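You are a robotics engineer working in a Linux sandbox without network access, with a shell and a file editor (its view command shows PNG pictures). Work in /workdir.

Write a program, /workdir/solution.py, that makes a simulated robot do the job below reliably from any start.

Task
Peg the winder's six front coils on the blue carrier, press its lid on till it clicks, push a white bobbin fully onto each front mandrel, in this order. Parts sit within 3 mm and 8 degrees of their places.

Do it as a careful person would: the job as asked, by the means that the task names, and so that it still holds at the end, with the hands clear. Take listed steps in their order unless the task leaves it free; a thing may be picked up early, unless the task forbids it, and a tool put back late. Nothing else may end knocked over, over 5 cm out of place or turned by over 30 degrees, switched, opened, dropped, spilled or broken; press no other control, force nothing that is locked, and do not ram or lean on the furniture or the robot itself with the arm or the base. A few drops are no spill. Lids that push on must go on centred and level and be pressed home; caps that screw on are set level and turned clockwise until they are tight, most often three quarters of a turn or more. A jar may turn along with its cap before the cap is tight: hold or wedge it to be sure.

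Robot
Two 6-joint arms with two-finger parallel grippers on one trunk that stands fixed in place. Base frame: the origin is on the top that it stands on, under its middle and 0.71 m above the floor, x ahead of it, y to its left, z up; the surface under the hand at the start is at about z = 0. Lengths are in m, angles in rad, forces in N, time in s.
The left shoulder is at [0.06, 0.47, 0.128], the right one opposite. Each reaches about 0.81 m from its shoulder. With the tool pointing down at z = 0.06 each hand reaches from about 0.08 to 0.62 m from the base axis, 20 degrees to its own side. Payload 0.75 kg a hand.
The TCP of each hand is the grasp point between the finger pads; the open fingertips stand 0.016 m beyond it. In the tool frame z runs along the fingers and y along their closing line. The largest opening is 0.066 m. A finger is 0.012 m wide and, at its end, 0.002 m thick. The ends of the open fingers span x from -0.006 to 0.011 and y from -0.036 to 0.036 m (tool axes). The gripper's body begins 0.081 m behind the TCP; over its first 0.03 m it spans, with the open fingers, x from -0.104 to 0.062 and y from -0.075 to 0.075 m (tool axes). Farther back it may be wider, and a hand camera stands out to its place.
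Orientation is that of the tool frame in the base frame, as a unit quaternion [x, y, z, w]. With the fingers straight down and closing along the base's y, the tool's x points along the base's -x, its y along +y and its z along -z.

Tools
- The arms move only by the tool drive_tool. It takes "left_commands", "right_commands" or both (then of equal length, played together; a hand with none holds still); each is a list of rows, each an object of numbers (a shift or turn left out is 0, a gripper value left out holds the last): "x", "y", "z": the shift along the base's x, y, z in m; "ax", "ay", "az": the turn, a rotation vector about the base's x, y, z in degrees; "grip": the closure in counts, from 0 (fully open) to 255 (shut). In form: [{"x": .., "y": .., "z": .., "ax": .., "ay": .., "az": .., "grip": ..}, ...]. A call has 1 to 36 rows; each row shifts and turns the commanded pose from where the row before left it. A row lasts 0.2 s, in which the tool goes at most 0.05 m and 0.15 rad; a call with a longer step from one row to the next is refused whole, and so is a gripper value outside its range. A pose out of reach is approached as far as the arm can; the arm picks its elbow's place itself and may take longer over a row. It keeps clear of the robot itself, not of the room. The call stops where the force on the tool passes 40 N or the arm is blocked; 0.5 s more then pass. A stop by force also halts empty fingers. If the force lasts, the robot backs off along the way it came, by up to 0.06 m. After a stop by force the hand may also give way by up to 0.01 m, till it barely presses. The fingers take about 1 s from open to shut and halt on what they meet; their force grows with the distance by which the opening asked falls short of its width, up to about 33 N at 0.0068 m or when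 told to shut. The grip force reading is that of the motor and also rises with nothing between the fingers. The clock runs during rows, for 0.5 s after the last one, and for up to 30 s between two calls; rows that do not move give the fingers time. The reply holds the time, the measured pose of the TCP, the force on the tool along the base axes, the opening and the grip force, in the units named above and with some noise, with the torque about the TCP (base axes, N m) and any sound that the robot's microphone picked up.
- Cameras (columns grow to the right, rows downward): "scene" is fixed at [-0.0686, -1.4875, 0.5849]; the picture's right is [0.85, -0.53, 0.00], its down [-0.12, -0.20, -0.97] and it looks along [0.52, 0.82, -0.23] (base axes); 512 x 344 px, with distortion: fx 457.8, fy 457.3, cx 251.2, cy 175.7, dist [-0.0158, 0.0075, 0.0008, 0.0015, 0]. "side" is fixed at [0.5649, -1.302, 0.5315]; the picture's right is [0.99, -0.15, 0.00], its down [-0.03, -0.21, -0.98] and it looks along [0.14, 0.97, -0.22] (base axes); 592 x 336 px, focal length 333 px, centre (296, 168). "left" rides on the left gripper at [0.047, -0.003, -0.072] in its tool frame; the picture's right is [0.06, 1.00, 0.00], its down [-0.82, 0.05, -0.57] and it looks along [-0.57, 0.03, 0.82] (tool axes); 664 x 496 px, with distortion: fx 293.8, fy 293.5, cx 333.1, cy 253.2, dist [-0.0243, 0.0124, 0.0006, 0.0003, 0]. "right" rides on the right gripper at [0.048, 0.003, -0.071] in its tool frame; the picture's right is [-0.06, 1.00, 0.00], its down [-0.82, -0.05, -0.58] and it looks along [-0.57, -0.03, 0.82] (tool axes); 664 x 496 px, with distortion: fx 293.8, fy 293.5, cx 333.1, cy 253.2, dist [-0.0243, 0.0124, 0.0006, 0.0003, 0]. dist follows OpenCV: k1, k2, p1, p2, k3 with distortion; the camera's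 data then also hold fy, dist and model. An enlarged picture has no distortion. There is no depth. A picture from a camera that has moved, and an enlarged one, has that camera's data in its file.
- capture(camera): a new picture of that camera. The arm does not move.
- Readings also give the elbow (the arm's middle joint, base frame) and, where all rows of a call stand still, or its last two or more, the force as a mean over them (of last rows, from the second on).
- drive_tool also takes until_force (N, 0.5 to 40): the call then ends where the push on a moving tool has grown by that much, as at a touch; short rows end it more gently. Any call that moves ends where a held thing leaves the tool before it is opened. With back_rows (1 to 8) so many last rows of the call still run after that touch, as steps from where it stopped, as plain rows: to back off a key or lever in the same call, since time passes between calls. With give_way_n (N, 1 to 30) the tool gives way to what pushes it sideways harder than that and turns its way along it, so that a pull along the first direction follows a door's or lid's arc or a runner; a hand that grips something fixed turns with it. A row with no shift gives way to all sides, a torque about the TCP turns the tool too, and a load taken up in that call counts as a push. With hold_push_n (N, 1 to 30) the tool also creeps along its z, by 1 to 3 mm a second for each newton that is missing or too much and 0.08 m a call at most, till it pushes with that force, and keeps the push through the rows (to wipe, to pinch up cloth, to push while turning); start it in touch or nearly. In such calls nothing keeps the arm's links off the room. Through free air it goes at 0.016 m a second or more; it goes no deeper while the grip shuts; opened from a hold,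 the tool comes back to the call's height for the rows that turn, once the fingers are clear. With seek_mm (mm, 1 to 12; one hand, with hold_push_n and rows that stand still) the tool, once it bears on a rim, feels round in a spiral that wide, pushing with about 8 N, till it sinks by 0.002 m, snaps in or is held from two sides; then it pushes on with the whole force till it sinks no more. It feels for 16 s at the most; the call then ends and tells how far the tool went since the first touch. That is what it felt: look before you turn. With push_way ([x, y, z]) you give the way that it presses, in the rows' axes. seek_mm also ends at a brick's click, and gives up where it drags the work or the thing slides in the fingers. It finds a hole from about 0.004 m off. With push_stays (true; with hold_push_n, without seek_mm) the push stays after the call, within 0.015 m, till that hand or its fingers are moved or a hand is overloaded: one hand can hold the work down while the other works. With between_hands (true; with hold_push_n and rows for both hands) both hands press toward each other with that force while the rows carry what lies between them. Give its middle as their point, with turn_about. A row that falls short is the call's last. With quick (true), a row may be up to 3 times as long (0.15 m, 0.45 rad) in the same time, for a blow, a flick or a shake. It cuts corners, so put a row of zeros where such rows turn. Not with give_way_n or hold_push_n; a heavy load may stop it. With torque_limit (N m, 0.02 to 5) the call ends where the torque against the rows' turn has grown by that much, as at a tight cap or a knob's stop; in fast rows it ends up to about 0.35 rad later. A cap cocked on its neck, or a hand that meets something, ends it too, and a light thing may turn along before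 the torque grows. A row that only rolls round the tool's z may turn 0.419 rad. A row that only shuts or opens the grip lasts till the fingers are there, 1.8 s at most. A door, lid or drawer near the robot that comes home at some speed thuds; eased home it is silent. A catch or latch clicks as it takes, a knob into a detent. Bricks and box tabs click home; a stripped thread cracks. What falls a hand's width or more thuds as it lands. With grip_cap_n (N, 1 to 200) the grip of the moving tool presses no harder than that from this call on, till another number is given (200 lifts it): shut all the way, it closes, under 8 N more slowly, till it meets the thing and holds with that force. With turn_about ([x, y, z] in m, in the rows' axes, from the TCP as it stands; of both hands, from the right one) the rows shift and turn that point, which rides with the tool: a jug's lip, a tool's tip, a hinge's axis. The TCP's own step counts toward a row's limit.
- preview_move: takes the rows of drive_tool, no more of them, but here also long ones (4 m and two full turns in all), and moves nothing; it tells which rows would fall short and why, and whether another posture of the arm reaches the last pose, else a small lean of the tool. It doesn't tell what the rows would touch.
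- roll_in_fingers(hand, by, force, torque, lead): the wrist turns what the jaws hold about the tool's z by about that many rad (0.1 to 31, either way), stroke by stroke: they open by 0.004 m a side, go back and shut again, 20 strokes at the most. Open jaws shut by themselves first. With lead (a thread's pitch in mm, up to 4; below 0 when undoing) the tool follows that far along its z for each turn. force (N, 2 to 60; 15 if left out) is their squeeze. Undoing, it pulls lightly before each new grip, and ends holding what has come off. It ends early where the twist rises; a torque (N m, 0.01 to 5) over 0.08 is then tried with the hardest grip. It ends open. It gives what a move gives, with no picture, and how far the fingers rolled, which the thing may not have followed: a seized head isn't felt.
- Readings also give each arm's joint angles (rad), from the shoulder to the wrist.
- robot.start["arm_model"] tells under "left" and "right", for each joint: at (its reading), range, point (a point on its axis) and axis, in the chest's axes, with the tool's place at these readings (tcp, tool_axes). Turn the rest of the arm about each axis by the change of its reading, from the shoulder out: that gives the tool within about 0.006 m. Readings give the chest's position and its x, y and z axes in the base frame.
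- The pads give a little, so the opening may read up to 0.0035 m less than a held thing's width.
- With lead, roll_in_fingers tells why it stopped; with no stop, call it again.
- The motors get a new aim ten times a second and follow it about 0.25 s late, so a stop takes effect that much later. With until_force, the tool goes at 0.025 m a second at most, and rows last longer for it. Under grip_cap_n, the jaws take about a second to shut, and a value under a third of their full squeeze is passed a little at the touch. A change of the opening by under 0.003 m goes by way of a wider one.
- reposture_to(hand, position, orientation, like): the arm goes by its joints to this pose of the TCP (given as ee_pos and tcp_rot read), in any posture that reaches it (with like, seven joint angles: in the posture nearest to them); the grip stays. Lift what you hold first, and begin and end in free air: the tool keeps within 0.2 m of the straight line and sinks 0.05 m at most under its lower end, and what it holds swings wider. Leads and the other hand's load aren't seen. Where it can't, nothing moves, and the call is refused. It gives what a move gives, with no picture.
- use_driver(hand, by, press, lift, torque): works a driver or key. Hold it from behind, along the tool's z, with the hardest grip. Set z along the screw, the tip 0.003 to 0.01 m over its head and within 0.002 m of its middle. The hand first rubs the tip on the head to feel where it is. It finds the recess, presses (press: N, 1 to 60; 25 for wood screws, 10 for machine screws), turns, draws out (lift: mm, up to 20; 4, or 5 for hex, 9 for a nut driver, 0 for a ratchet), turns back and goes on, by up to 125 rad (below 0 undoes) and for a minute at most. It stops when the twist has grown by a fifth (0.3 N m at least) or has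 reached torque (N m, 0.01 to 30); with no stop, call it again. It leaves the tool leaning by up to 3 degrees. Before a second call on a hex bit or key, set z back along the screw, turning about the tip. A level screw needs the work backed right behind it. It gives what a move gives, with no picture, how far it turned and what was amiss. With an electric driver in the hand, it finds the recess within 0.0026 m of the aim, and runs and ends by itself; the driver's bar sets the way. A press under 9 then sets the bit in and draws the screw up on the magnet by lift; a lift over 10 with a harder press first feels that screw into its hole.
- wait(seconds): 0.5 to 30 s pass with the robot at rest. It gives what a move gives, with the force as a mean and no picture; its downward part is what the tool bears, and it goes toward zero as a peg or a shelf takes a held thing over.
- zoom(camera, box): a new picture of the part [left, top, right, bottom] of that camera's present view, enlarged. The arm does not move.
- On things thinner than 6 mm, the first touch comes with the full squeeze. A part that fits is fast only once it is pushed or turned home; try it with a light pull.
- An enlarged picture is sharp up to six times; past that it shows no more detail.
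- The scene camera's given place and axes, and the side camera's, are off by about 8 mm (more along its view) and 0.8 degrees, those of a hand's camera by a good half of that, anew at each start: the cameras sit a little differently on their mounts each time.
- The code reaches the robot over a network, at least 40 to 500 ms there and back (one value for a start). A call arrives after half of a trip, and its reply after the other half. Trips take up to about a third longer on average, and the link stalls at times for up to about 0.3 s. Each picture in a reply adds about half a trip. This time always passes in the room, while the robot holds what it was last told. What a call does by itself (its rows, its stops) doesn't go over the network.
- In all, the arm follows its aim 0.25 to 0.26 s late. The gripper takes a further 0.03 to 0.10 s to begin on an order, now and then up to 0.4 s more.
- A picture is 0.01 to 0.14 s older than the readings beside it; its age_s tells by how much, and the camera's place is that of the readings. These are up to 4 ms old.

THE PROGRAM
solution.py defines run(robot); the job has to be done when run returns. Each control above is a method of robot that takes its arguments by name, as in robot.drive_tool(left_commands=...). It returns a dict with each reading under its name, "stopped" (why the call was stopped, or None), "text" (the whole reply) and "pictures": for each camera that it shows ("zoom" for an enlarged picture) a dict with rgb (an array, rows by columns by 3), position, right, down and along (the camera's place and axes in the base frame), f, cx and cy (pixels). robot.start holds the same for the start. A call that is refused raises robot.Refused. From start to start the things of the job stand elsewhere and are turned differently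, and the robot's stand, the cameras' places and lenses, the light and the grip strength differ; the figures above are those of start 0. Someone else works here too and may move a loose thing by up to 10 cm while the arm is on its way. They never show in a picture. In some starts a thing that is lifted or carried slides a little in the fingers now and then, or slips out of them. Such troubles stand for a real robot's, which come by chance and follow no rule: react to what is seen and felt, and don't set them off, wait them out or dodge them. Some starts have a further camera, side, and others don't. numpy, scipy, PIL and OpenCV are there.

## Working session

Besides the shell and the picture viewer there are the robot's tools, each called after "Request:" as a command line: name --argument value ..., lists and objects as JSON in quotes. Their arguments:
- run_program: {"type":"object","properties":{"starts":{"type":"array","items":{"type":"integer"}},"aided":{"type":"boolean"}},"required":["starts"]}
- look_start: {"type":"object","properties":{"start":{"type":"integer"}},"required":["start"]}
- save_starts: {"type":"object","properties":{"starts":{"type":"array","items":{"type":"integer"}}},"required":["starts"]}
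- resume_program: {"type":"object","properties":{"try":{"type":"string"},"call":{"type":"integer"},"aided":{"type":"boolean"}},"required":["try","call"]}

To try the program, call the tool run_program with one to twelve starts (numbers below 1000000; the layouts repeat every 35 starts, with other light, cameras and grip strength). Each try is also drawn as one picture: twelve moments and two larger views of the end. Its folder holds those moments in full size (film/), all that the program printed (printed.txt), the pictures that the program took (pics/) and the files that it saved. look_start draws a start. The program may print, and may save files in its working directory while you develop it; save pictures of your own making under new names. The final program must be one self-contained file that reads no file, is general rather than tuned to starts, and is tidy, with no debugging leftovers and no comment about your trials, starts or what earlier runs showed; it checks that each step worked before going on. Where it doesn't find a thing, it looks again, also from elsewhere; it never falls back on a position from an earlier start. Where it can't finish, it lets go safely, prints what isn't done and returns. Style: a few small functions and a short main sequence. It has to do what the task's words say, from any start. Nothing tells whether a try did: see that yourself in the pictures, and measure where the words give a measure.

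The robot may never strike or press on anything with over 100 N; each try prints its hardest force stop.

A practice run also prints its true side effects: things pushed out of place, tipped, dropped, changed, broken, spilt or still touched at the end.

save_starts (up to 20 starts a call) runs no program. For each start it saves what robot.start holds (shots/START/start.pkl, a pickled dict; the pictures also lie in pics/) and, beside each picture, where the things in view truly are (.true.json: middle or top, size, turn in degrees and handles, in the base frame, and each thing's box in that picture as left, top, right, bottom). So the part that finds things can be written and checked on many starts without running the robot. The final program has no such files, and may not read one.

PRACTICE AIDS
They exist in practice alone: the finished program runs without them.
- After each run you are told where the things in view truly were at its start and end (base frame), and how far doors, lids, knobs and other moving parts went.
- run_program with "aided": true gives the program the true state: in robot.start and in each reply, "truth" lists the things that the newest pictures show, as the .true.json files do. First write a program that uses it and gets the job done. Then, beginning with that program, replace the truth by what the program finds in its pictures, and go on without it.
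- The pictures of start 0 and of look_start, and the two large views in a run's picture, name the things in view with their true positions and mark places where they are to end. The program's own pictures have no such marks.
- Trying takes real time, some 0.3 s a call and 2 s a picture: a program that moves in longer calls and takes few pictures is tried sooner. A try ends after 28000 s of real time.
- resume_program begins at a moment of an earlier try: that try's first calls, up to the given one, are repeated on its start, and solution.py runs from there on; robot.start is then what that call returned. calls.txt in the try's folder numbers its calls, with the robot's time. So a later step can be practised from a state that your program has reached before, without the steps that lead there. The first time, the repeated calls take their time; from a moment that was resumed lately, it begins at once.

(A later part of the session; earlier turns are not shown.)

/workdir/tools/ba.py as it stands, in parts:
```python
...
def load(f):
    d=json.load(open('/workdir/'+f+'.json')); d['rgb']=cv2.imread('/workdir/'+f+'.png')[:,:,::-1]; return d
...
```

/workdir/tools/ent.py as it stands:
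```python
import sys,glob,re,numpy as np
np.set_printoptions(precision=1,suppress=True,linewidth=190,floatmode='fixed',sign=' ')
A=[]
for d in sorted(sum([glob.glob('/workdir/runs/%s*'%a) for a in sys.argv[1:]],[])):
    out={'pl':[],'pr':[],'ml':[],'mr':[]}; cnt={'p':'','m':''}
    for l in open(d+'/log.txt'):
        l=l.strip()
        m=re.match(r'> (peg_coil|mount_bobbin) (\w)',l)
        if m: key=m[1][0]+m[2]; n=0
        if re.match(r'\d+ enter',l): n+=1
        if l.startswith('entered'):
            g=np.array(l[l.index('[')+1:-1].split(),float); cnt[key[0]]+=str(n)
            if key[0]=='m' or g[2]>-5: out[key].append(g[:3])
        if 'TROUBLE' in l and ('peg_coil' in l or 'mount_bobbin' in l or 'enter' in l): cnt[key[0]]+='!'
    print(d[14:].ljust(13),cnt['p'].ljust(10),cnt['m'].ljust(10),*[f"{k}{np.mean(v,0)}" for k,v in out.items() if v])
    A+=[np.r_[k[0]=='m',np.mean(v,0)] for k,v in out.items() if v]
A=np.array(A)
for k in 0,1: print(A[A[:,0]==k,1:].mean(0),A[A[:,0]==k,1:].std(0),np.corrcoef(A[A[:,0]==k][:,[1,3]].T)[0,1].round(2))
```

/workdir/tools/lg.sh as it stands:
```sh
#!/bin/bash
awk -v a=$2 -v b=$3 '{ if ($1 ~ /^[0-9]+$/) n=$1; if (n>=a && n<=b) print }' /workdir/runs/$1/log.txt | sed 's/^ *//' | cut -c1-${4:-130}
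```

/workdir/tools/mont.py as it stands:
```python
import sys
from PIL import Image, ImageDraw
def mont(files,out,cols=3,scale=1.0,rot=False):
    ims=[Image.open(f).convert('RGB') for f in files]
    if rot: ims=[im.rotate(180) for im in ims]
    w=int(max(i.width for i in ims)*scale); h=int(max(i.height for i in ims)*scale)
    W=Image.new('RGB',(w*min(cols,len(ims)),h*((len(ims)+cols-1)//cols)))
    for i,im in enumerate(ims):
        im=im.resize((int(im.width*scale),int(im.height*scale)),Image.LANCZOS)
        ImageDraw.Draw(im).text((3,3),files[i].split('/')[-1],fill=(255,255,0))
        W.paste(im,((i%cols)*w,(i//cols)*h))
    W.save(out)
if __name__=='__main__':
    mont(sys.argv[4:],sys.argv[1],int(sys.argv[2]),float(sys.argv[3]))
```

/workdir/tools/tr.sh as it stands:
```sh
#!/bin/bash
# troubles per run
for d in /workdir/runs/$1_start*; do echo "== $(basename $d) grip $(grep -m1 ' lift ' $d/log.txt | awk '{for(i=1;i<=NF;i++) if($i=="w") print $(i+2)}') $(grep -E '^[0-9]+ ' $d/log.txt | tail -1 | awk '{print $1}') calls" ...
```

Request:
run_program --starts '[11,13,14,16,17,18,20,21,22,23,24,34]'

```text
start 11: the program ran to its end; ended at 779 s after 568 calls; force stops 0; side effects: none; picture: runs/030_start11/film.png
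truly, at the start (base frame, m): blue coil carrier middle [0.263, 0.094, 0.013], turned -79.0 degrees; wound coil middle [0.398, 0.124, 0.227], turned -90.0 degrees; wound coil middle [0.398, 0.024, 0.227], turned -90.0 degrees; wound coil middle [0.398, -0.076, 0.227], turned -90.0 degrees; wound coil middle [0.398, -0.176, 0.227], turned -90.0 degrees; wound coil middle [0.398, -0.276, 0.227], turned -90.0 degrees; wound coil middle [0.398, -0.376, 0.227], turned -90.0 degrees; clear carrier lid middle [0.222, -0.073, 0.024], turned -92.0 degrees; wound coil middle [0.635, 0.124, 0.297], turned -90.0 degrees; wound coil middle [0.635, 0.024, 0.297], turned -90.0 degrees; wound coil middle [0.635, -0.076, 0.297], turned -90.0 degrees; wound coil middle [0.635, -0.176, 0.297], turned -90.0 degrees; wound coil middle [0.635, -0.276, 0.297], turned -90.0 degrees; wound coil middle [0.635, -0.376, 0.297], turned -90.0 degrees; white bobbin middle [0.263, -0.334, 0.019], turned -87.0 degrees; white bobbin middle [0.265, -0.378, 0.019], turned -87.0 degrees
truly, at the end (base frame, m): blue coil carrier middle [0.203, 0.056, 0.013], turned -90.0 degrees; wound coil middle [0.224, 0.1, 0.021], turned -91.0 degrees; wound coil middle [0.182, 0.1, 0.021], turned -91.0 degrees; wound coil middle [0.224, 0.056, 0.021], turned -90.0 degrees; wound coil middle [0.182, 0.056, 0.021], turned -90.0 degrees; wound coil middle [0.224, 0.012, 0.021], turned -90.0 degrees; wound coil middle [0.182, 0.012, 0.021], turned -89.0 degrees; clear carrier lid middle [0.203, 0.056, 0.03], turned -90.0 degrees; wound coil middle [0.635, 0.124, 0.297], turned -90.0 degrees; wound coil middle [0.635, 0.024, 0.297], turned -90.0 degrees; wound coil middle [0.635, -0.076, 0.297], turned -90.0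 degrees; wound coil middle [0.635, -0.176, 0.297], turned -90.0 degrees; wound coil middle [0.635, -0.276, 0.297], turned -90.0 degrees; wound coil middle [0.635, -0.376, 0.297], turned -90.0 degrees; white bobbin middle [0.399, -0.376, 0.227], turned -90.0 degrees; white bobbin middle [0.399, 0.124, 0.227], turned -90.0 degrees

start 13: the program ran to its end; ended at 1073 s after 710 calls; force stops 1, the hardest at 46 N; side effects: none; picture: runs/030_start13/film.png
truly, at the start (base frame, m): blue coil carrier middle [0.209, 0.041, 0.013], turned -87.0 degrees; wound coil middle [0.398, 0.074, 0.227], turned -90.0 degrees; wound coil middle [0.398, -0.026, 0.227], turned -90.0 degrees; wound coil middle [0.398, -0.126, 0.227], turned -90.0 degrees; wound coil middle [0.398, -0.226, 0.227], turned -90.0 degrees; wound coil middle [0.398, -0.326, 0.227], turned -90.0 degrees; wound coil middle [0.398, -0.426, 0.227], turned -90.0 degrees; clear carrier lid middle [0.263, -0.124, 0.024], turned -83.0 degrees; wound coil middle [0.635, 0.074, 0.297], turned -90.0 degrees; wound coil middle [0.635, -0.026, 0.297], turned -90.0 degrees; wound coil middle [0.635, -0.126, 0.297], turned -90.0 degrees; wound coil middle [0.635, -0.226, 0.297], turned -90.0 degrees; wound coil middle [0.635, -0.326, 0.297], turned -90.0 degrees; wound coil middle [0.635, -0.426, 0.297], turned -90.0 degrees; white bobbin middle [0.229, -0.365, 0.019], turned -74.0 degrees; white bobbin middle [0.241, -0.408, 0.019], turned -74.0 degrees
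truly, at the end (base frame, m): blue coil carrier middle [0.201, 0.048, 0.013], turned -91.0 degrees; wound coil middle [0.223, 0.092, 0.021], turned -91.0 degrees; wound coil middle [0.181, 0.092, 0.021], turned -91.0 degrees; wound coil middle [0.222, 0.048, 0.021], turned -90.0 degrees; wound coil middle [0.18, 0.048, 0.021], turned -91.0 degrees; wound coil middle [0.222, 0.003, 0.021], turned -91.0 degrees; wound coil middle [0.18, 0.004, 0.021], turned -90.0 degrees; clear carrier lid middle [0.201, 0.048, 0.03], turned -91.0 degrees; wound coil middle [0.635, 0.074, 0.297], turned -90.0 degrees; wound coil middle [0.635, -0.026, 0.297], turned -90.0 degrees; wound coil middle [0.635, -0.126, 0.297], turned -90.0 degrees; wound coil middle [0.635, -0.226, 0.297], turned -90.0 degrees; wound coil middle [0.635, -0.326, 0.297], turned -90.0 degrees; wound coil middle [0.635, -0.426, 0.297], turned -90.0 degrees; white bobbin middle [0.399, -0.426, 0.227], turned -90.0 degrees; white bobbin middle [0.399, -0.026, 0.227], turned -90.0 degrees

start 14: the program ran to its end; ended at 957 s after 575 calls; force stops 0; side effects: none; picture: runs/030_start14/film.png
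truly, at the start (base frame, m): blue coil carrier middle [0.239, 0.096, 0.013], turned -105.0 degrees; wound coil middle [0.448, 0.124, 0.227], turned -90.0 degrees; wound coil middle [0.448, 0.024, 0.227], turned -90.0 degrees; wound coil middle [0.448, -0.076, 0.227], turned -90.0 degrees; wound coil middle [0.448, -0.176, 0.227], turned -90.0 degrees; wound coil middle [0.448, -0.276, 0.227], turned -90.0 degrees; wound coil middle [0.448, -0.376, 0.227], turned -90.0 degrees; clear carrier lid middle [0.27, -0.075, 0.024], turned -90.0 degrees; wound coil middle [0.685, 0.024, 0.297], turned -90.0 degrees; wound coil middle [0.685, -0.076, 0.297], turned -90.0 degrees; wound coil middle [0.685, -0.176, 0.297], turned -90.0 degrees; wound coil middle [0.685, -0.276, 0.297], turned -90.0 degrees; wound coil middle [0.685, -0.376, 0.297], turned -90.0 degrees; white bobbin middle [0.257, -0.358, 0.019], turned -94.0 degrees; white bobbin middle [0.254, -0.402, 0.019], turned -94.0 degrees; white bobbin middle [0.251, -0.445, 0.019], turned -94.0 degrees
truly, at the end (base frame, m): blue coil carrier middle [0.198, 0.048, 0.013], turned -89.0 degrees; wound coil middle [0.217, 0.093, 0.021], turned -88.0 degrees; wound coil middle [0.175, 0.091, 0.021], turned -88.0 degrees; wound coil middle [0.218, 0.049, 0.021], turned -88.0 degrees; wound coil middle [0.176, 0.047, 0.021], turned -88.0 degrees; wound coil middle [0.219, 0.004, 0.021], turned -89.0 degrees; wound coil middle [0.177, 0.003, 0.021], turned -90.0 degrees; clear carrier lid middle [0.198, 0.048, 0.03], turned -88.0 degrees; wound coil middle [0.685, 0.024, 0.297], turned -90.0 degrees; wound coil middle [0.685, -0.076, 0.297], turned -90.0 degrees; wound coil middle [0.685, -0.176, 0.297], turned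 -90.0 degrees; wound coil middle [0.685, -0.276, 0.297], turned -90.0 degrees; wound coil middle [0.685, -0.376, 0.297], turned -90.0 degrees; white bobbin middle [0.449, 0.124, 0.227], turned -90.0 degrees; white bobbin middle [0.449, 0.024, 0.227], turned -90.0 degrees; white bobbin middle [0.449, -0.376, 0.227], turned -90.0 degrees

start 16: the program ran to its end; ended at 728 s after 525 calls; force stops 0; side effects: none; picture: runs/030_start16/film.png
truly, at the start (base frame, m): blue coil carrier middle [0.253, 0.097, 0.013], turned -87.0 degrees; wound coil middle [0.448, 0.124, 0.227], turned -90.0 degrees; wound coil middle [0.448, 0.024, 0.227], turned -90.0 degrees; wound coil middle [0.448, -0.076, 0.227], turned -90.0 degrees; wound coil middle [0.448, -0.176, 0.227], turned -90.0 degrees; wound coil middle [0.448, -0.276, 0.227], turned -90.0 degrees; wound coil middle [0.448, -0.376, 0.227], turned -90.0 degrees; clear carrier lid middle [0.282, -0.072, 0.024], turned 88.0 degrees; wound coil middle [0.685, 0.024, 0.297], turned -90.0 degrees; wound coil middle [0.685, -0.076, 0.297], turned -90.0 degrees; wound coil middle [0.685, -0.176, 0.297], turned -90.0 degrees; wound coil middle [0.685, -0.276, 0.297], turned -90.0 degrees; wound coil middle [0.685, -0.376, 0.297], turned -90.0 degrees; white bobbin middle [0.308, -0.352, 0.019], turned -93.0 degrees; white bobbin middle [0.306, -0.396, 0.019], turned -93.0 degrees; white bobbin middle [0.304, -0.44, 0.019], turned -93.0 degrees
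truly, at the end (base frame, m): blue coil carrier middle [0.205, 0.051, 0.013], turned -88.0 degrees; wound coil middle [0.224, 0.095, 0.021], turned -87.0 degrees; wound coil middle [0.183, 0.094, 0.021], turned -86.0 degrees; wound coil middle [0.226, 0.051, 0.021], turned -89.0 degrees; wound coil middle [0.184, 0.05, 0.021], turned -88.0 degrees; wound coil middle [0.228, 0.007, 0.021], turned -88.0 degrees; wound coil middle [0.186, 0.006, 0.021], turned -88.0 degrees; clear carrier lid middle [0.205, 0.051, 0.03], turned 92.0 degrees; wound coil middle [0.685, 0.124, 0.297], turned -90.0 degrees; wound coil middle [0.685, 0.024, 0.297], turned -90.0 degrees; wound coil middle [0.685, -0.076, 0.297], turned -90.0 degrees; wound coil middle [0.685, -0.176, 0.297], turned -90.0 degrees; wound coil middle [0.685, -0.276, 0.297], turned -90.0 degrees; wound coil middle [0.685, -0.376, 0.297], turned -90.0 degrees; white bobbin middle [0.449, 0.124, 0.227], turned -90.0 degrees; white bobbin middle [0.449, 0.024, 0.227], turned -90.0 degrees

start 17: the program ran to its end; ended at 740 s after 539 calls; force stops 0; side effects: none; picture: runs/030_start17/film.png
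truly, at the start (base frame, m): blue coil carrier middle [0.24, 0.104, 0.013], turned -90.0 degrees; wound coil middle [0.448, 0.124, 0.227], turned -90.0 degrees; wound coil middle [0.448, 0.024, 0.227], turned -90.0 degrees; wound coil middle [0.448, -0.076, 0.227], turned -90.0 degrees; wound coil middle [0.448, -0.176, 0.227], turned -90.0 degrees; wound coil middle [0.448, -0.276, 0.227], turned -90.0 degrees; wound coil middle [0.448, -0.376, 0.227], turned -90.0 degrees; clear carrier lid middle [0.236, -0.063, 0.024], turned -97.0 degrees; wound coil middle [0.685, 0.124, 0.297], turned -90.0 degrees; wound coil middle [0.685, 0.024, 0.297], turned -90.0 degrees; wound coil middle [0.685, -0.076, 0.297], turned -90.0 degrees; wound coil middle [0.685, -0.176, 0.297], turned -90.0 degrees; wound coil middle [0.685, -0.276, 0.297], turned -90.0 degrees; wound coil middle [0.685, -0.376, 0.297], turned -90.0 degrees; white bobbin middle [0.296, -0.364, 0.019], turned -101.0 degrees; white bobbin middle [0.288, -0.407, 0.019], turned -101.0 degrees
truly, at the end (base frame, m): blue coil carrier middle [0.208, 0.06, 0.013], turned -89.0 degrees; wound coil middle [0.228, 0.104, 0.021], turned -88.0 degrees; wound coil middle [0.186, 0.104, 0.021], turned -90.0 degrees; wound coil middle [0.229, 0.06, 0.021], turned -89.0 degrees; wound coil middle [0.187, 0.059, 0.021], turned -89.0 degrees; wound coil middle [0.229, 0.016, 0.021], turned -90.0 degrees; wound coil middle [0.188, 0.016, 0.021], turned -90.0 degrees; clear carrier lid middle [0.208, 0.06, 0.03], turned -89.0 degrees; wound coil middle [0.685, 0.124, 0.297], turned -90.0 degrees; wound coil middle [0.685, 0.024, 0.297], turned -90.0 degrees; wound coil middle [0.685, -0.076, 0.297], turned -90.0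 degrees; wound coil middle [0.685, -0.176, 0.297], turned -90.0 degrees; wound coil middle [0.685, -0.276, 0.297], turned -90.0 degrees; wound coil middle [0.685, -0.376, 0.297], turned -90.0 degrees; white bobbin middle [0.449, 0.124, 0.227], turned -90.0 degrees; white bobbin middle [0.449, 0.024, 0.227], turned -90.0 degrees

start 18: the program ran to its end; ended at 867 s after 610 calls; force stops 1, the hardest at 40 N; side effects: none; picture: runs/030_start18/film.png
truly, at the start (base frame, m): blue coil carrier middle [0.244, 0.096, 0.013], turned -96.0 degrees; wound coil middle [0.448, 0.124, 0.227], turned -90.0 degrees; wound coil middle [0.448, 0.024, 0.227], turned -90.0 degrees; wound coil middle [0.448, -0.076, 0.227], turned -90.0 degrees; wound coil middle [0.448, -0.176, 0.227], turned -90.0 degrees; wound coil middle [0.448, -0.276, 0.227], turned -90.0 degrees; wound coil middle [0.448, -0.376, 0.227], turned -90.0 degrees; clear carrier lid middle [0.252, -0.073, 0.024], turned -89.0 degrees; wound coil middle [0.685, -0.076, 0.297], turned -90.0 degrees; wound coil middle [0.685, -0.176, 0.297], turned -90.0 degrees; wound coil middle [0.685, -0.276, 0.297], turned -90.0 degrees; wound coil middle [0.685, -0.376, 0.297], turned -90.0 degrees; white bobbin middle [0.308, -0.337, 0.019], turned -113.0 degrees; white bobbin middle [0.291, -0.377, 0.019], turned -113.0 degrees; white bobbin middle [0.273, -0.418, 0.019], turned -113.0 degrees; white bobbin middle [0.269, -0.32, 0.019], turned -113.0 degrees
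truly, at the end (base frame, m): blue coil carrier middle [0.197, 0.058, 0.013], turned -88.0 degrees; wound coil middle [0.216, 0.103, 0.021], turned -88.0 degrees; wound coil middle [0.174, 0.102, 0.021], turned -88.0 degrees; wound coil middle [0.218, 0.059, 0.021], turned -87.0 degrees; wound coil middle [0.176, 0.058, 0.021], turned -89.0 degrees; wound coil middle [0.219, 0.015, 0.021], turned -88.0 degrees; wound coil middle [0.177, 0.014, 0.021], turned -87.0 degrees; clear carrier lid middle [0.197, 0.058, 0.03], turned -88.0 degrees; wound coil middle [0.685, -0.076, 0.297], turned -90.0 degrees; wound coil middle [0.685, -0.176, 0.297], turned -90.0 degrees; wound coil middle [0.685, -0.276, 0.297], turned -90.0 degrees; wound coil middle [0.685, -0.376, 0.297], turned -90.0 degrees; white bobbin middle [0.449, 0.124, 0.227], turned -90.0 degrees; white bobbin middle [0.449, 0.024, 0.227], turned -90.0 degrees; white bobbin middle [0.449, -0.376, 0.227], turned -90.0 degrees; white bobbin middle [0.449, -0.276, 0.227], turned -90.0 degrees

start 20: the program ran to its end; ended at 936 s after 537 calls; force stops 0; side effects: none; picture: runs/030_start20/film.png
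truly, at the start (base frame, m): blue coil carrier middle [0.26, 0.093, 0.013], turned -103.0 degrees; wound coil middle [0.448, 0.124, 0.227], turned -90.0 degrees; wound coil middle [0.448, 0.024, 0.227], turned -90.0 degrees; wound coil middle [0.448, -0.076, 0.227], turned -90.0 degrees; wound coil middle [0.448, -0.176, 0.227], turned -90.0 degrees; wound coil middle [0.448, -0.276, 0.227], turned -90.0 degrees; wound coil middle [0.448, -0.376, 0.227], turned -90.0 degrees; clear carrier lid middle [0.239, -0.077, 0.024], turned -98.0 degrees; wound coil middle [0.685, 0.124, 0.297], turned -90.0 degrees; wound coil middle [0.685, 0.024, 0.297], turned -90.0 degrees; wound coil middle [0.685, -0.076, 0.297], turned -90.0 degrees; wound coil middle [0.685, -0.176, 0.297], turned -90.0 degrees; wound coil middle [0.685, -0.276, 0.297], turned -90.0 degrees; wound coil middle [0.685, -0.376, 0.297], turned -90.0 degrees; white bobbin middle [0.289, -0.342, 0.019], turned -97.0 degrees; white bobbin middle [0.284, -0.386, 0.019], turned -97.0 degrees
truly, at the end (base frame, m): blue coil carrier middle [0.201, 0.056, 0.013], turned -88.0 degrees; wound coil middle [0.22, 0.1, 0.021], turned -88.0 degrees; wound coil middle [0.178, 0.099, 0.021], turned -88.0 degrees; wound coil middle [0.221, 0.057, 0.021], turned -88.0 degrees; wound coil middle [0.179, 0.055, 0.021], turned -88.0 degrees; wound coil middle [0.223, 0.013, 0.021], turned -88.0 degrees; wound coil middle [0.181, 0.011, 0.021], turned -88.0 degrees; clear carrier lid middle [0.201, 0.056, 0.03], turned -88.0 degrees; wound coil middle [0.685, 0.124, 0.297], turned -90.0 degrees; wound coil middle [0.685, 0.024, 0.297], turned -90.0 degrees; wound coil middle [0.685, -0.076, 0.297], turned -90.0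 degrees; wound coil middle [0.685, -0.176, 0.297], turned -90.0 degrees; wound coil middle [0.685, -0.276, 0.297], turned -90.0 degrees; wound coil middle [0.685, -0.376, 0.297], turned -90.0 degrees; white bobbin middle [0.449, 0.124, 0.227], turned -90.0 degrees; white bobbin middle [0.449, 0.024, 0.227], turned -90.0 degrees

start 21: the program ran to its end; ended at 1057 s after 738 calls; force stops 0; side effects: none; picture: runs/030_start21/film.png
truly, at the start (base frame, m): blue coil carrier middle [0.231, 0.093, 0.013], turned -91.0 degrees; wound coil middle [0.398, 0.124, 0.227], turned -90.0 degrees; wound coil middle [0.398, 0.024, 0.227], turned -90.0 degrees; wound coil middle [0.398, -0.076, 0.227], turned -90.0 degrees; wound coil middle [0.398, -0.176, 0.227], turned -90.0 degrees; wound coil middle [0.398, -0.276, 0.227], turned -90.0 degrees; wound coil middle [0.398, -0.376, 0.227], turned -90.0 degrees; clear carrier lid middle [0.227, -0.078, 0.024], turned -81.0 degrees; wound coil middle [0.635, 0.124, 0.297], turned -90.0 degrees; wound coil middle [0.635, 0.024, 0.297], turned -90.0 degrees; wound coil middle [0.635, -0.076, 0.297], turned -90.0 degrees; wound coil middle [0.635, -0.176, 0.297], turned -90.0 degrees; wound coil middle [0.635, -0.276, 0.297], turned -90.0 degrees; wound coil middle [0.635, -0.376, 0.297], turned -90.0 degrees; white bobbin middle [0.227, -0.318, 0.019], turned -71.0 degrees; white bobbin middle [0.241, -0.359, 0.019], turned -71.0 degrees
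truly, at the end (base frame, m): blue coil carrier middle [0.197, 0.052, 0.013], turned -90.0 degrees; wound coil middle [0.217, 0.096, 0.021], turned -90.0 degrees; wound coil middle [0.176, 0.096, 0.021], turned -90.0 degrees; wound coil middle [0.218, 0.052, 0.021], turned -90.0 degrees; wound coil middle [0.176, 0.052, 0.021], turned -90.0 degrees; wound coil middle [0.218, 0.008, 0.021], turned -90.0 degrees; wound coil middle [0.176, 0.008, 0.021], turned -90.0 degrees; clear carrier lid middle [0.197, 0.052, 0.03], turned -90.0 degrees; wound coil middle [0.635, 0.124, 0.297], turned -90.0 degrees; wound coil middle [0.635, 0.024, 0.297], turned -90.0 degrees; wound coil middle [0.635, -0.076, 0.297], turned -90.0 degrees; wound coil middle [0.635, -0.176, 0.297], turned -90.0 degrees; wound coil middle [0.635, -0.276, 0.297], turned -90.0 degrees; wound coil middle [0.635, -0.376, 0.297], turned -90.0 degrees; white bobbin middle [0.399, -0.376, 0.227], turned -90.0 degrees; white bobbin middle [0.399, 0.024, 0.227], turned -90.0 degrees

start 22: the program ran to its end; ended at 508 s after 364 calls; force stops 0; side effects: none; picture: runs/030_start22/film.png
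truly, at the start (base frame, m): blue coil carrier middle [0.291, 0.103, 0.013], turned -93.0 degrees; wound coil middle [0.448, 0.124, 0.227], turned -90.0 degrees; wound coil middle [0.448, 0.024, 0.227], turned -90.0 degrees; wound coil middle [0.448, -0.076, 0.227], turned -90.0 degrees; wound coil middle [0.448, -0.176, 0.227], turned -90.0 degrees; wound coil middle [0.448, -0.276, 0.227], turned -90.0 degrees; wound coil middle [0.448, -0.376, 0.227], turned -90.0 degrees; clear carrier lid middle [0.237, -0.062, 0.024], turned -102.0 degrees; wound coil middle [0.685, 0.024, 0.297], turned -90.0 degrees; wound coil middle [0.685, -0.076, 0.297], turned -90.0 degrees; wound coil middle [0.685, -0.176, 0.297], turned -90.0 degrees; wound coil middle [0.685, -0.276, 0.297], turned -90.0 degrees; wound coil middle [0.685, -0.376, 0.297], turned -90.0 degrees; white bobbin middle [0.288, -0.325, 0.019], turned -72.0 degrees; white bobbin middle [0.302, -0.366, 0.019], turned -72.0 degrees; white bobbin middle [0.315, -0.408, 0.019], turned -72.0 degrees
truly, at the end (base frame, m): blue coil carrier middle [0.192, 0.057, 0.013], turned -87.0 degrees; wound coil middle [0.21, 0.102, 0.021], turned -87.0 degrees; wound coil middle [0.169, 0.1, 0.021], turned -87.0 degrees; wound coil middle [0.212, 0.058, 0.021], turned -87.0 degrees; wound coil middle [0.171, 0.056, 0.021], turned -87.0 degrees; wound coil middle [0.215, 0.014, 0.021], turned -87.0 degrees; wound coil middle [0.173, 0.012, 0.021], turned -87.0 degrees; clear carrier lid middle [0.192, 0.057, 0.03], turned -87.0 degrees; wound coil middle [0.685, 0.024, 0.297], turned -90.0 degrees; wound coil middle [0.685, -0.076, 0.297], turned -90.0 degrees; wound coil middle [0.685, -0.176, 0.297], turned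 -90.0 degrees; wound coil middle [0.685, -0.276, 0.297], turned -90.0 degrees; wound coil middle [0.685, -0.376, 0.297], turned -90.0 degrees; white bobbin middle [0.288, -0.325, 0.019], turned -72.0 degrees; white bobbin middle [0.302, -0.366, 0.019], turned -72.0 degrees; white bobbin middle [0.315, -0.408, 0.019], turned -72.0 degrees

start 23: the program ran to its end; ended at 793 s after 550 calls; force stops 0; side effects: none; picture: runs/030_start23/film.png
truly, at the start (base frame, m): blue coil carrier middle [0.214, 0.095, 0.013], turned -152.0 degrees; wound coil middle [0.448, 0.024, 0.227], turned -90.0 degrees; wound coil middle [0.448, -0.076, 0.227], turned -90.0 degrees; wound coil middle [0.448, -0.176, 0.227], turned -90.0 degrees; wound coil middle [0.448, -0.276, 0.227], turned -90.0 degrees; wound coil middle [0.448, -0.376, 0.227], turned -90.0 degrees; clear carrier lid middle [0.241, -0.072, 0.024], turned -77.0 degrees; wound coil middle [0.685, 0.024, 0.297], turned -90.0 degrees; wound coil middle [0.685, -0.076, 0.297], turned -90.0 degrees; wound coil middle [0.685, -0.176, 0.297], turned -90.0 degrees; wound coil middle [0.685, -0.276, 0.297], turned -90.0 degrees; wound coil middle [0.685, -0.376, 0.297], turned -90.0 degrees; white bobbin middle [0.308, -0.328, 0.019], turned -88.0 degrees; white bobbin middle [0.31, -0.372, 0.019], turned -88.0 degrees; white bobbin middle [0.311, -0.416, 0.019], turned -88.0 degrees; white bobbin middle [0.266, -0.33, 0.019], turned -88.0 degrees
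truly, at the end (base frame, m): blue coil carrier middle [0.201, 0.056, 0.013], turned -91.0 degrees; wound coil middle [0.223, 0.099, 0.021], turned -91.0 degrees; wound coil middle [0.181, 0.1, 0.021], turned -92.0 degrees; wound coil middle [0.222, 0.055, 0.021], turned -91.0 degrees; wound coil middle [0.18, 0.056, 0.021], turned -91.0 degrees; wound coil middle [0.221, 0.012, 0.021], turned -91.0 degrees; wound coil middle [0.179, 0.012, 0.021], turned -91.0 degrees; clear carrier lid middle [0.201, 0.056, 0.03], turned -91.0 degrees; wound coil middle [0.685, 0.024, 0.297], turned -90.0 degrees; wound coil middle [0.685, -0.076, 0.297], turned -90.0 degrees; wound coil middle [0.685, -0.176, 0.297], turned -90.0 degrees; wound coil middle [0.685, -0.276, 0.297], turned -90.0 degrees; wound coil middle [0.685, -0.376, 0.297], turned -90.0 degrees; white bobbin middle [0.449, -0.376, 0.227], turned -90.0 degrees; white bobbin middle [0.449, 0.124, 0.227], turned -90.0 degrees; white bobbin middle [0.449, 0.024, 0.227], turned -90.0 degrees

start 24: the program ran to its end; ended at 875 s after 542 calls; force stops 0; side effects: none; picture: runs/030_start24/film.png
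truly, at the start (base frame, m): blue coil carrier middle [0.298, 0.087, 0.013], turned -96.0 degrees; wound coil middle [0.448, 0.124, 0.227], turned -90.0 degrees; wound coil middle [0.448, 0.024, 0.227], turned -90.0 degrees; wound coil middle [0.448, -0.076, 0.227], turned -90.0 degrees; wound coil middle [0.448, -0.176, 0.227], turned -90.0 degrees; wound coil middle [0.448, -0.276, 0.227], turned -90.0 degrees; wound coil middle [0.448, -0.376, 0.227], turned -90.0 degrees; clear carrier lid middle [0.272, -0.082, 0.024], turned -93.0 degrees; wound coil middle [0.685, 0.024, 0.297], turned -90.0 degrees; wound coil middle [0.685, -0.076, 0.297], turned -90.0 degrees; wound coil middle [0.685, -0.176, 0.297], turned -90.0 degrees; wound coil middle [0.685, -0.276, 0.297], turned -90.0 degrees; wound coil middle [0.685, -0.376, 0.297], turned -90.0 degrees; white bobbin middle [0.279, -0.34, 0.019], turned -75.0 degrees; white bobbin middle [0.29, -0.382, 0.019], turned -75.0 degrees; white bobbin middle [0.301, -0.425, 0.019], turned -75.0 degrees
truly, at the end (base frame, m): blue coil carrier middle [0.2, 0.065, 0.013], turned -91.0 degrees; wound coil middle [0.221, 0.108, 0.021], turned -91.0 degrees; wound coil middle [0.179, 0.109, 0.021], turned -91.0 degrees; wound coil middle [0.221, 0.065, 0.021], turned -91.0 degrees; wound coil middle [0.179, 0.065, 0.021], turned -91.0 degrees; wound coil middle [0.22, 0.02, 0.021], turned -91.0 degrees; wound coil middle [0.178, 0.021, 0.021], turned -91.0 degrees; clear carrier lid middle [0.2, 0.065, 0.03], turned -91.0 degrees; wound coil middle [0.685, 0.024, 0.297], turned -90.0 degrees; wound coil middle [0.685, -0.076, 0.297], turned -90.0 degrees; wound coil middle [0.685, -0.176, 0.297], turned -90.0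 degrees; wound coil middle [0.685, -0.276, 0.297], turned -90.0 degrees; wound coil middle [0.685, -0.376, 0.297], turned -90.0 degrees; white bobbin middle [0.449, -0.376, 0.227], turned -90.0 degrees; white bobbin middle [0.449, 0.024, 0.227], turned -90.0 degrees; white bobbin middle [0.449, 0.124, 0.227], turned -90.0 degrees

start 34: the program ran to its end; ended at 900 s after 619 calls; force stops 0; side effects: none; picture: runs/030_start34/film.png
truly, at the start (base frame, m): blue coil carrier middle [0.255, 0.098, 0.013], turned -89.0 degrees; wound coil middle [0.398, 0.124, 0.227], turned -90.0 degrees; wound coil middle [0.398, 0.024, 0.227], turned -90.0 degrees; wound coil middle [0.398, -0.076, 0.227], turned -90.0 degrees; wound coil middle [0.398, -0.176, 0.227], turned -90.0 degrees; wound coil middle [0.398, -0.276, 0.227], turned -90.0 degrees; wound coil middle [0.398, -0.376, 0.227], turned -90.0 degrees; clear carrier lid middle [0.243, -0.086, 0.024], turned -155.0 degrees; wound coil middle [0.635, 0.124, 0.297], turned -90.0 degrees; wound coil middle [0.635, 0.024, 0.297], turned -90.0 degrees; wound coil middle [0.635, -0.076, 0.297], turned -90.0 degrees; wound coil middle [0.635, -0.176, 0.297], turned -90.0 degrees; wound coil middle [0.635, -0.276, 0.297], turned -90.0 degrees; wound coil middle [0.635, -0.376, 0.297], turned -90.0 degrees; white bobbin middle [0.242, -0.343, 0.019], turned -67.0 degrees; white bobbin middle [0.259, -0.383, 0.019], turned -67.0 degrees
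truly, at the end (base frame, m): blue coil carrier middle [0.196, 0.061, 0.013], turned -91.0 degrees; wound coil middle [0.218, 0.105, 0.021], turned -91.0 degrees; wound coil middle [0.176, 0.106, 0.021], turned -91.0 degrees; wound coil middle [0.217, 0.061, 0.021], turned -91.0 degrees; wound coil middle [0.175, 0.062, 0.021], turned -91.0 degrees; wound coil middle [0.216, 0.017, 0.021], turned -91.0 degrees; wound coil middle [0.174, 0.018, 0.021], turned -90.0 degrees; clear carrier lid middle [0.196, 0.061, 0.03], turned -91.0 degrees; wound coil middle [0.635, 0.124, 0.297], turned -90.0 degrees; wound coil middle [0.635, 0.024, 0.297], turned -90.0 degrees; wound coil middle [0.635, -0.076, 0.297], turned -90.0 degrees; wound coil middle [0.635, -0.176, 0.297], turned -90.0 degrees; wound coil middle [0.635, -0.276, 0.297], turned -90.0 degrees; wound coil middle [0.635, -0.376, 0.297], turned -90.0 degrees; white bobbin middle [0.399, -0.376, 0.227], turned -90.0 degrees; white bobbin middle [0.399, 0.024, 0.227], turned -90.0 degrees
```

```bash
cd /workdir; tools/tr.sh 030 150 9; python tools/ent.py 030 | cut -c1-40; python tools/ent.py 030 | tail -2; for d in runs/030_start*; do echo $d $(awk '/> close_lid/{f=1} f' $d/log.txt | grep "part on" | sed 's/.*part on //; s/[][]//g' | awk '{printf "%s ", $3}'); done
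```

```text
== 030_start11 grip 25.3 568 calls
== 030_start13 grip 32.9 710 calls
at 501 in grab : the bobbin was not seen | 
at 516 in grab : the bobbin was not seen | 
at 573 in mount_bobbin : a bobbin did not go onto its mandrel | 
at 671 in mount_bobbin : a bobbin did not go onto its mandrel | 
at 683 in mount_bobbin : a bobbin did not go onto its mandrel | the force on the tool passed its limit 
== 030_start14 grip 21.6 575 calls
== 030_start16 grip 24.6 525 calls
== 030_start17 grip 30.4 539 calls
== 030_start18 grip 29.9 610 calls
== 030_start20 grip 31.2 537 calls
at 97 in peg_coil : the carrier was not seen | 
== 030_start21 grip 32.7 738 calls
at 565 in mount_bobbin : a bobbin did not go onto its mandrel | 
at 592 in enter : a bobbin did not find its pin | the force on the tool changed by as muc
at 632 in enter : a bobbin did not find its pin | the force on the tool changed by as muc
at 663 in enter : a bobbin did not find its pin | the force on the tool changed by as muc
at 693 in enter : a bobbin did not find its pin | the force on the tool changed by as muc
== 030_start22 grip 24.9 364 calls
at 130 in enter : a coil did not find its pin | the force on the tool changed by as much
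at 320 in lean_for : the bobbin lies out of reach | 
at 328 in grab : the bobbin was not seen | 
at 336 in grab : the bobbin was not seen | 
at 345 in grab : the bobbin was not seen | 
at 353 in grab : the bobbin was not seen | 
at 361 in grab : the bobbin was not seen | 
Stopped, as the bobbin was not seen. Not done: mounting all six bobbins.
== 030_start23 grip 32.2 550 calls
== 030_start24 grip 33.1 542 calls
== 030_start34 grip 32.7 619 calls
at 16 in lean_for : the lid lies out of reach | 
at 306 in lift : the right hand did not get where it was sent | 
at 590 in enter : a bobbin did not find its pin | the force on the tool changed by as muc
030_start11   211111     121111     pl[-
030_start13   111111     11113!56!1!1 pl
030_start14   111111     112132     pl[-
030_start16   111111     111211     pl[-
030_start17   111111     111111     pl[-
030_start18   111112     111233     pl[-
030_start20   1!11111    111111     pl[-
030_start21   121111     241115!!!!!6 pl
030_start22   1!11111               pl[-
030_start23   111112     121211     pl[-
030_start24   112111     112322     pl[ 
030_start34   113122     13123!1    pl[-
[-0.8  0.2  1.3] [ 0.6  0.6  0.5] -0.32
[ -0.7  -0.1 -14.5] [ 0.5  0.5  0.5] 0.0
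[-0.8  0.2  1.3] [ 0.6  0.6  0.5] -0.32
[ -0.7  -0.1 -14.5] [ 0.5  0.5  0.5] 0.05
runs/030_start11 -0. 2.4 0.9 1.5 1.5 1.
runs/030_start13 1. 0.9 1.8 1.1 1.4 0.8
runs/030_start14 0.6 -0.5 0.9 0.5 0.6 0.8
runs/030_start16 0.9 1.1 0.7 0.8 0.4 0.9
runs/030_start17 0.3 0.7 1. -0.2 1. 1.
runs/030_start18 0.7 0.7 0.6 0.6 0.2 0.3
runs/030_start20 0.6 0.4 2.9 0.8 0.2 -0.1
runs/030_start21 0.3 0.8 -0.8 -0.8 0.8 0.2 -0.2
runs/030_start22
runs/030_start23 1. 0.1 1. -0.6 -0.2 0.9 0.4
runs/030_start24 1. 1.2 1. 1.2 0.6 1.
runs/030_start34 -0.5 0.8 3.1 0.6 3. 0.1
```

```bash
cd /workdir; tools/lg.sh 030_start22 314 337 150; python tools/mont.py /tmp/m.png 4 0.55 $(grep -A30 "^31[4-9] " runs/030_start22/log.txt | grep -o "v[0-9][0-9][0-9]" | sort -u | head -8 | sed 's|.*|runs/030_start22/&.jpg|')
```

```text
314 let_go r t 456.3 [208.   59.4  85.4] F [ 0.1  0.8 -2.5] w 53.1 0.1  
> hand_over_bobbin r call 314
> take r bobbin call 314
> find r bobbin call 314
315 hover r t 460.1 [ 275.4 -377.8  183.1] F [2.7 1.4 1.9] w 53.1 0.2  
sightings [(254, -360), (270, -399), (286, -438), (292, -346), (308, -384), (326, -426), (452, -38)] tray 0.338
look v059 coil sh 0.88 [-2.6 -1.9 -2.2 -3.  -4.7 69.4] at [ 324.1 -428.6   27.2]
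!! TROUBLE at 320 in lean_for : the bobbin lies out of reach | 
321  r t 462.1 [ 275.1 -378.1  182.9] F [1.  1.1 1.3] w 53.1 0.0  
322  r t 463.9 [ 277.7 -383.6  221.9] F [-0.5  0.6 -2.4] w 53.1 0.1  
> hand_over_bobbin r call 322
> take r bobbin call 322
> find r bobbin call 322
323 hover r t 464.9 [ 275.3 -382.3  167.6] F [ 0.8 -1.   0.7] w 53.1 0.1  
sightings [(254, -360), (270, -398), (288, -440), (292, -344), (310, -382), (327, -424), (354, -570), (383, -117), (431, -84)] tray 0.350
look v060 coil sh 0.90 [-3.  -4.  -2.1 -2.2 -4.4 69. ] at [ 324.  -427.    27.1]
lean 30
> grab r bobbin call 326
327 grab r t 467.8 [ 296.4 -422.3   64.7] F [ 0.2 -1.2  1.1] w 34.9 0.1  
look v061 coil sh 0.31 [-0.3  7.1  7.1 -0.5 -2.2 -1.9] at [ 323.2 -410.3   17.5]
!! TROUBLE at 328 in grab : the bobbin was not seen where it was expected | 
329  r t 469.3 [ 295.8 -421.2   63.1] F [-1.   0.2  0.1] w 44.4 0.1  
330  r t 471.1 [ 280.2 -430.3   99.6] F [-0.5 -0.3 -2.4] w 44.4 0.0  
> hand_over_bobbin r call 330
> take r bobbin call 330
> find r bobbin call 330
331 hover r t 472.9 [ 275.5 -381.6  165.7] F [-2.6 -1.4 -1. ] w 44.4 0.0  
sightings [(254, -357), (270, -398), (286, -436), (292, -344), (310, -382), (327, -424), (362, -570), (382, -114)] tray 0.338
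look v062 coil sh 0.88 [-2.7 -4.4 -3.3 -4.  -4.  69.6] at [ 323.6 -426.7   28.3]
lean 40
> grab r bobbin call 334
335 grab r t 476.3 [ 286.2 -425.3   60.6] F [ 0.4 -1.3  1.5] w 35.4 0.1  
look v063 coil sh 0.19 [-7.7  5.8  8.8 -1.1 -1.  -1.8] at [ 326.9 -407.4   15.1]
!! TROUBLE at 336 in grab : the bobbin was not seen where it was expected | 
337  r t 477.8 [ 287.5 -425.6   59.9] F [-0.6 -1.2  0.6] w 44.4 0.0  
```

View /tmp/m.png

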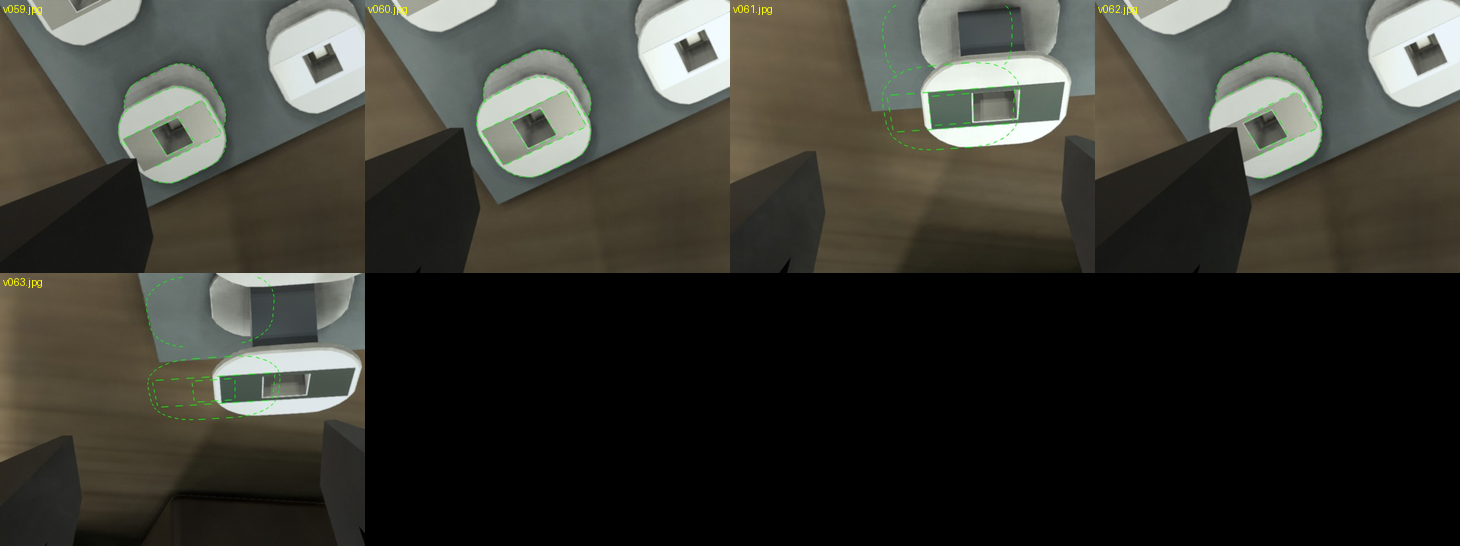

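```bash
cd /workdir; ls shots | wc -l; ls shots/22 shots/22/pics | head -20; python - <<'E'
import json,pickle,glob
t=json.load(open(glob.glob('shots/22/pics/*right.true.json')[0])); print(str(t)[:600])
s=pickle.load(open('shots/22/start.pkl','rb')); print(s['arm_model']['right']['range'])
E
tools/lg.sh 030_start13 490 517 140 | grep -v "^>"
```

```text
35
shots/22:
pics
start.pkl

shots/22/pics:
000_left.json
000_left.png
000_left.true.json
000_right.json
000_right.png
000_right.true.json
000_scene.json
000_scene.png
000_scene.true.json
000_side.json
000_side.png
000_side.true.json
{'time_s': 0.0, 'things': [{'name': 'blue coil carrier', 'centre': [0.291, 0.103, 0.013], 'size': [0.142, 0.09, 0.026], 'yaw': -93.0, 'tilt': 0, 'foot_top_z': [0.0, 0.026], 'box': [552, 82, 674, 152]}, {'name': 'wound coil', 'centre': [0.448, 0.124, 0.227], 'size': [0.026, 0.024, 0.019], 'yaw': -90.0, 'tilt': 90, 'foot_top_z': [0.215, 0.239]}, {'name': 'wound coil', 'centre': [0.448, 0.024, 0.227], 'size': [0.026, 0.024, 0.019], 'yaw': -90.0, 'tilt': 90, 'foot_top_z': [0.215, 0.239]}, {'name': 'wound coil', 'centre': [0.448, -0.076, 0.227], 'size': [0.026, 0.024, 0.019], 'yaw': -90.0, 'tilt': 
[[-3.05433, 3.05433], [-1.81514, 1.22173], [0.0, 0.0], [0.03491, 3.10669], [-3.05433, 3.05433], [-1.8326, 2.19911], [-3.05433, 3.05433]]
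493 hover r t 754.0 [ 219.7 -476.6  165.4] F [ 1.8 -0.3  2.3] w 45.1 0.0  
sightings [(174, -398), (180, -290), (210, -483), (226, -387)] tray 0.300
look v100 coil sh 0.68 [  3.4  -2.2  -1.8  -5.5  -0.9 163.7] at [ 206.6 -486.2   26.8]
lean -20
500 grab r t 758.0 [ 221.  -480.9   71.3] F [0.6 0.4 1.6] w 35.0 0.1  
look v101 coil sh 0.23 [ 4.3  5.3 -1.2 -0.6 -2.2 -1. ] at [ 192.7 -482.2   29. ]
!! TROUBLE at 501 in grab : the bobbin was not seen where it was expected | 
502  r t 759.9 [ 220.2 -480.9   70.2] F [0.3 0.7 1.3] w 43.9 0.2  
503  r t 761.8 [ 234.2 -476.9  107. ] F [ 1.1  0.  -3.3] w 43.9 0.0  
504 hover r t 763.6 [ 221.3 -380.4  163.7] F [ 0.4 -1.5 -2. ] w 43.9 0.0  
sightings [(185, -384), (218, -487), (240, -384), (266, -482), (431, -184), (451, -115)] tray 0.316
look v102 coil sh 0.20 [ -5.5  -2.8  17.9   0.   -4.3 164.4] at [ 183.2 -389.5    7.1]
look v103 coil sh 0.80 [ -1.    6.  -10.6  -1.1  -3.9 165. ] at [ 220.  -482.    35.6]
508 hover r t 767.3 [ 220.7 -478.3  166.5] F [1.8 0.6 1.1] w 43.9 0.0  
sightings [(174, -398), (180, -292), (210, -483), (226, -387)] tray 0.300
look v104 coil sh 0.67 [  3.3  -2.2  -1.8  -5.7  -0.6 163.8] at [ 206.7 -486.2   26.8]
lean -20
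515 grab r t 771.3 [ 220.4 -481.8   71.6] F [0.5 0.8 1.5] w 35.0 0.1  
look v105 coil sh 0.25 [ 4.6  7.9  1.7  2.1  0.3 -1.5] at [ 191.6 -480.1   26.2]
!! TROUBLE at 516 in grab : the bobbin was not seen where it was expected | 
517  r t 773.1 [ 219.9 -482.    70.6] F [0.8 0.2 1.6] w 43.9 0.0  
```

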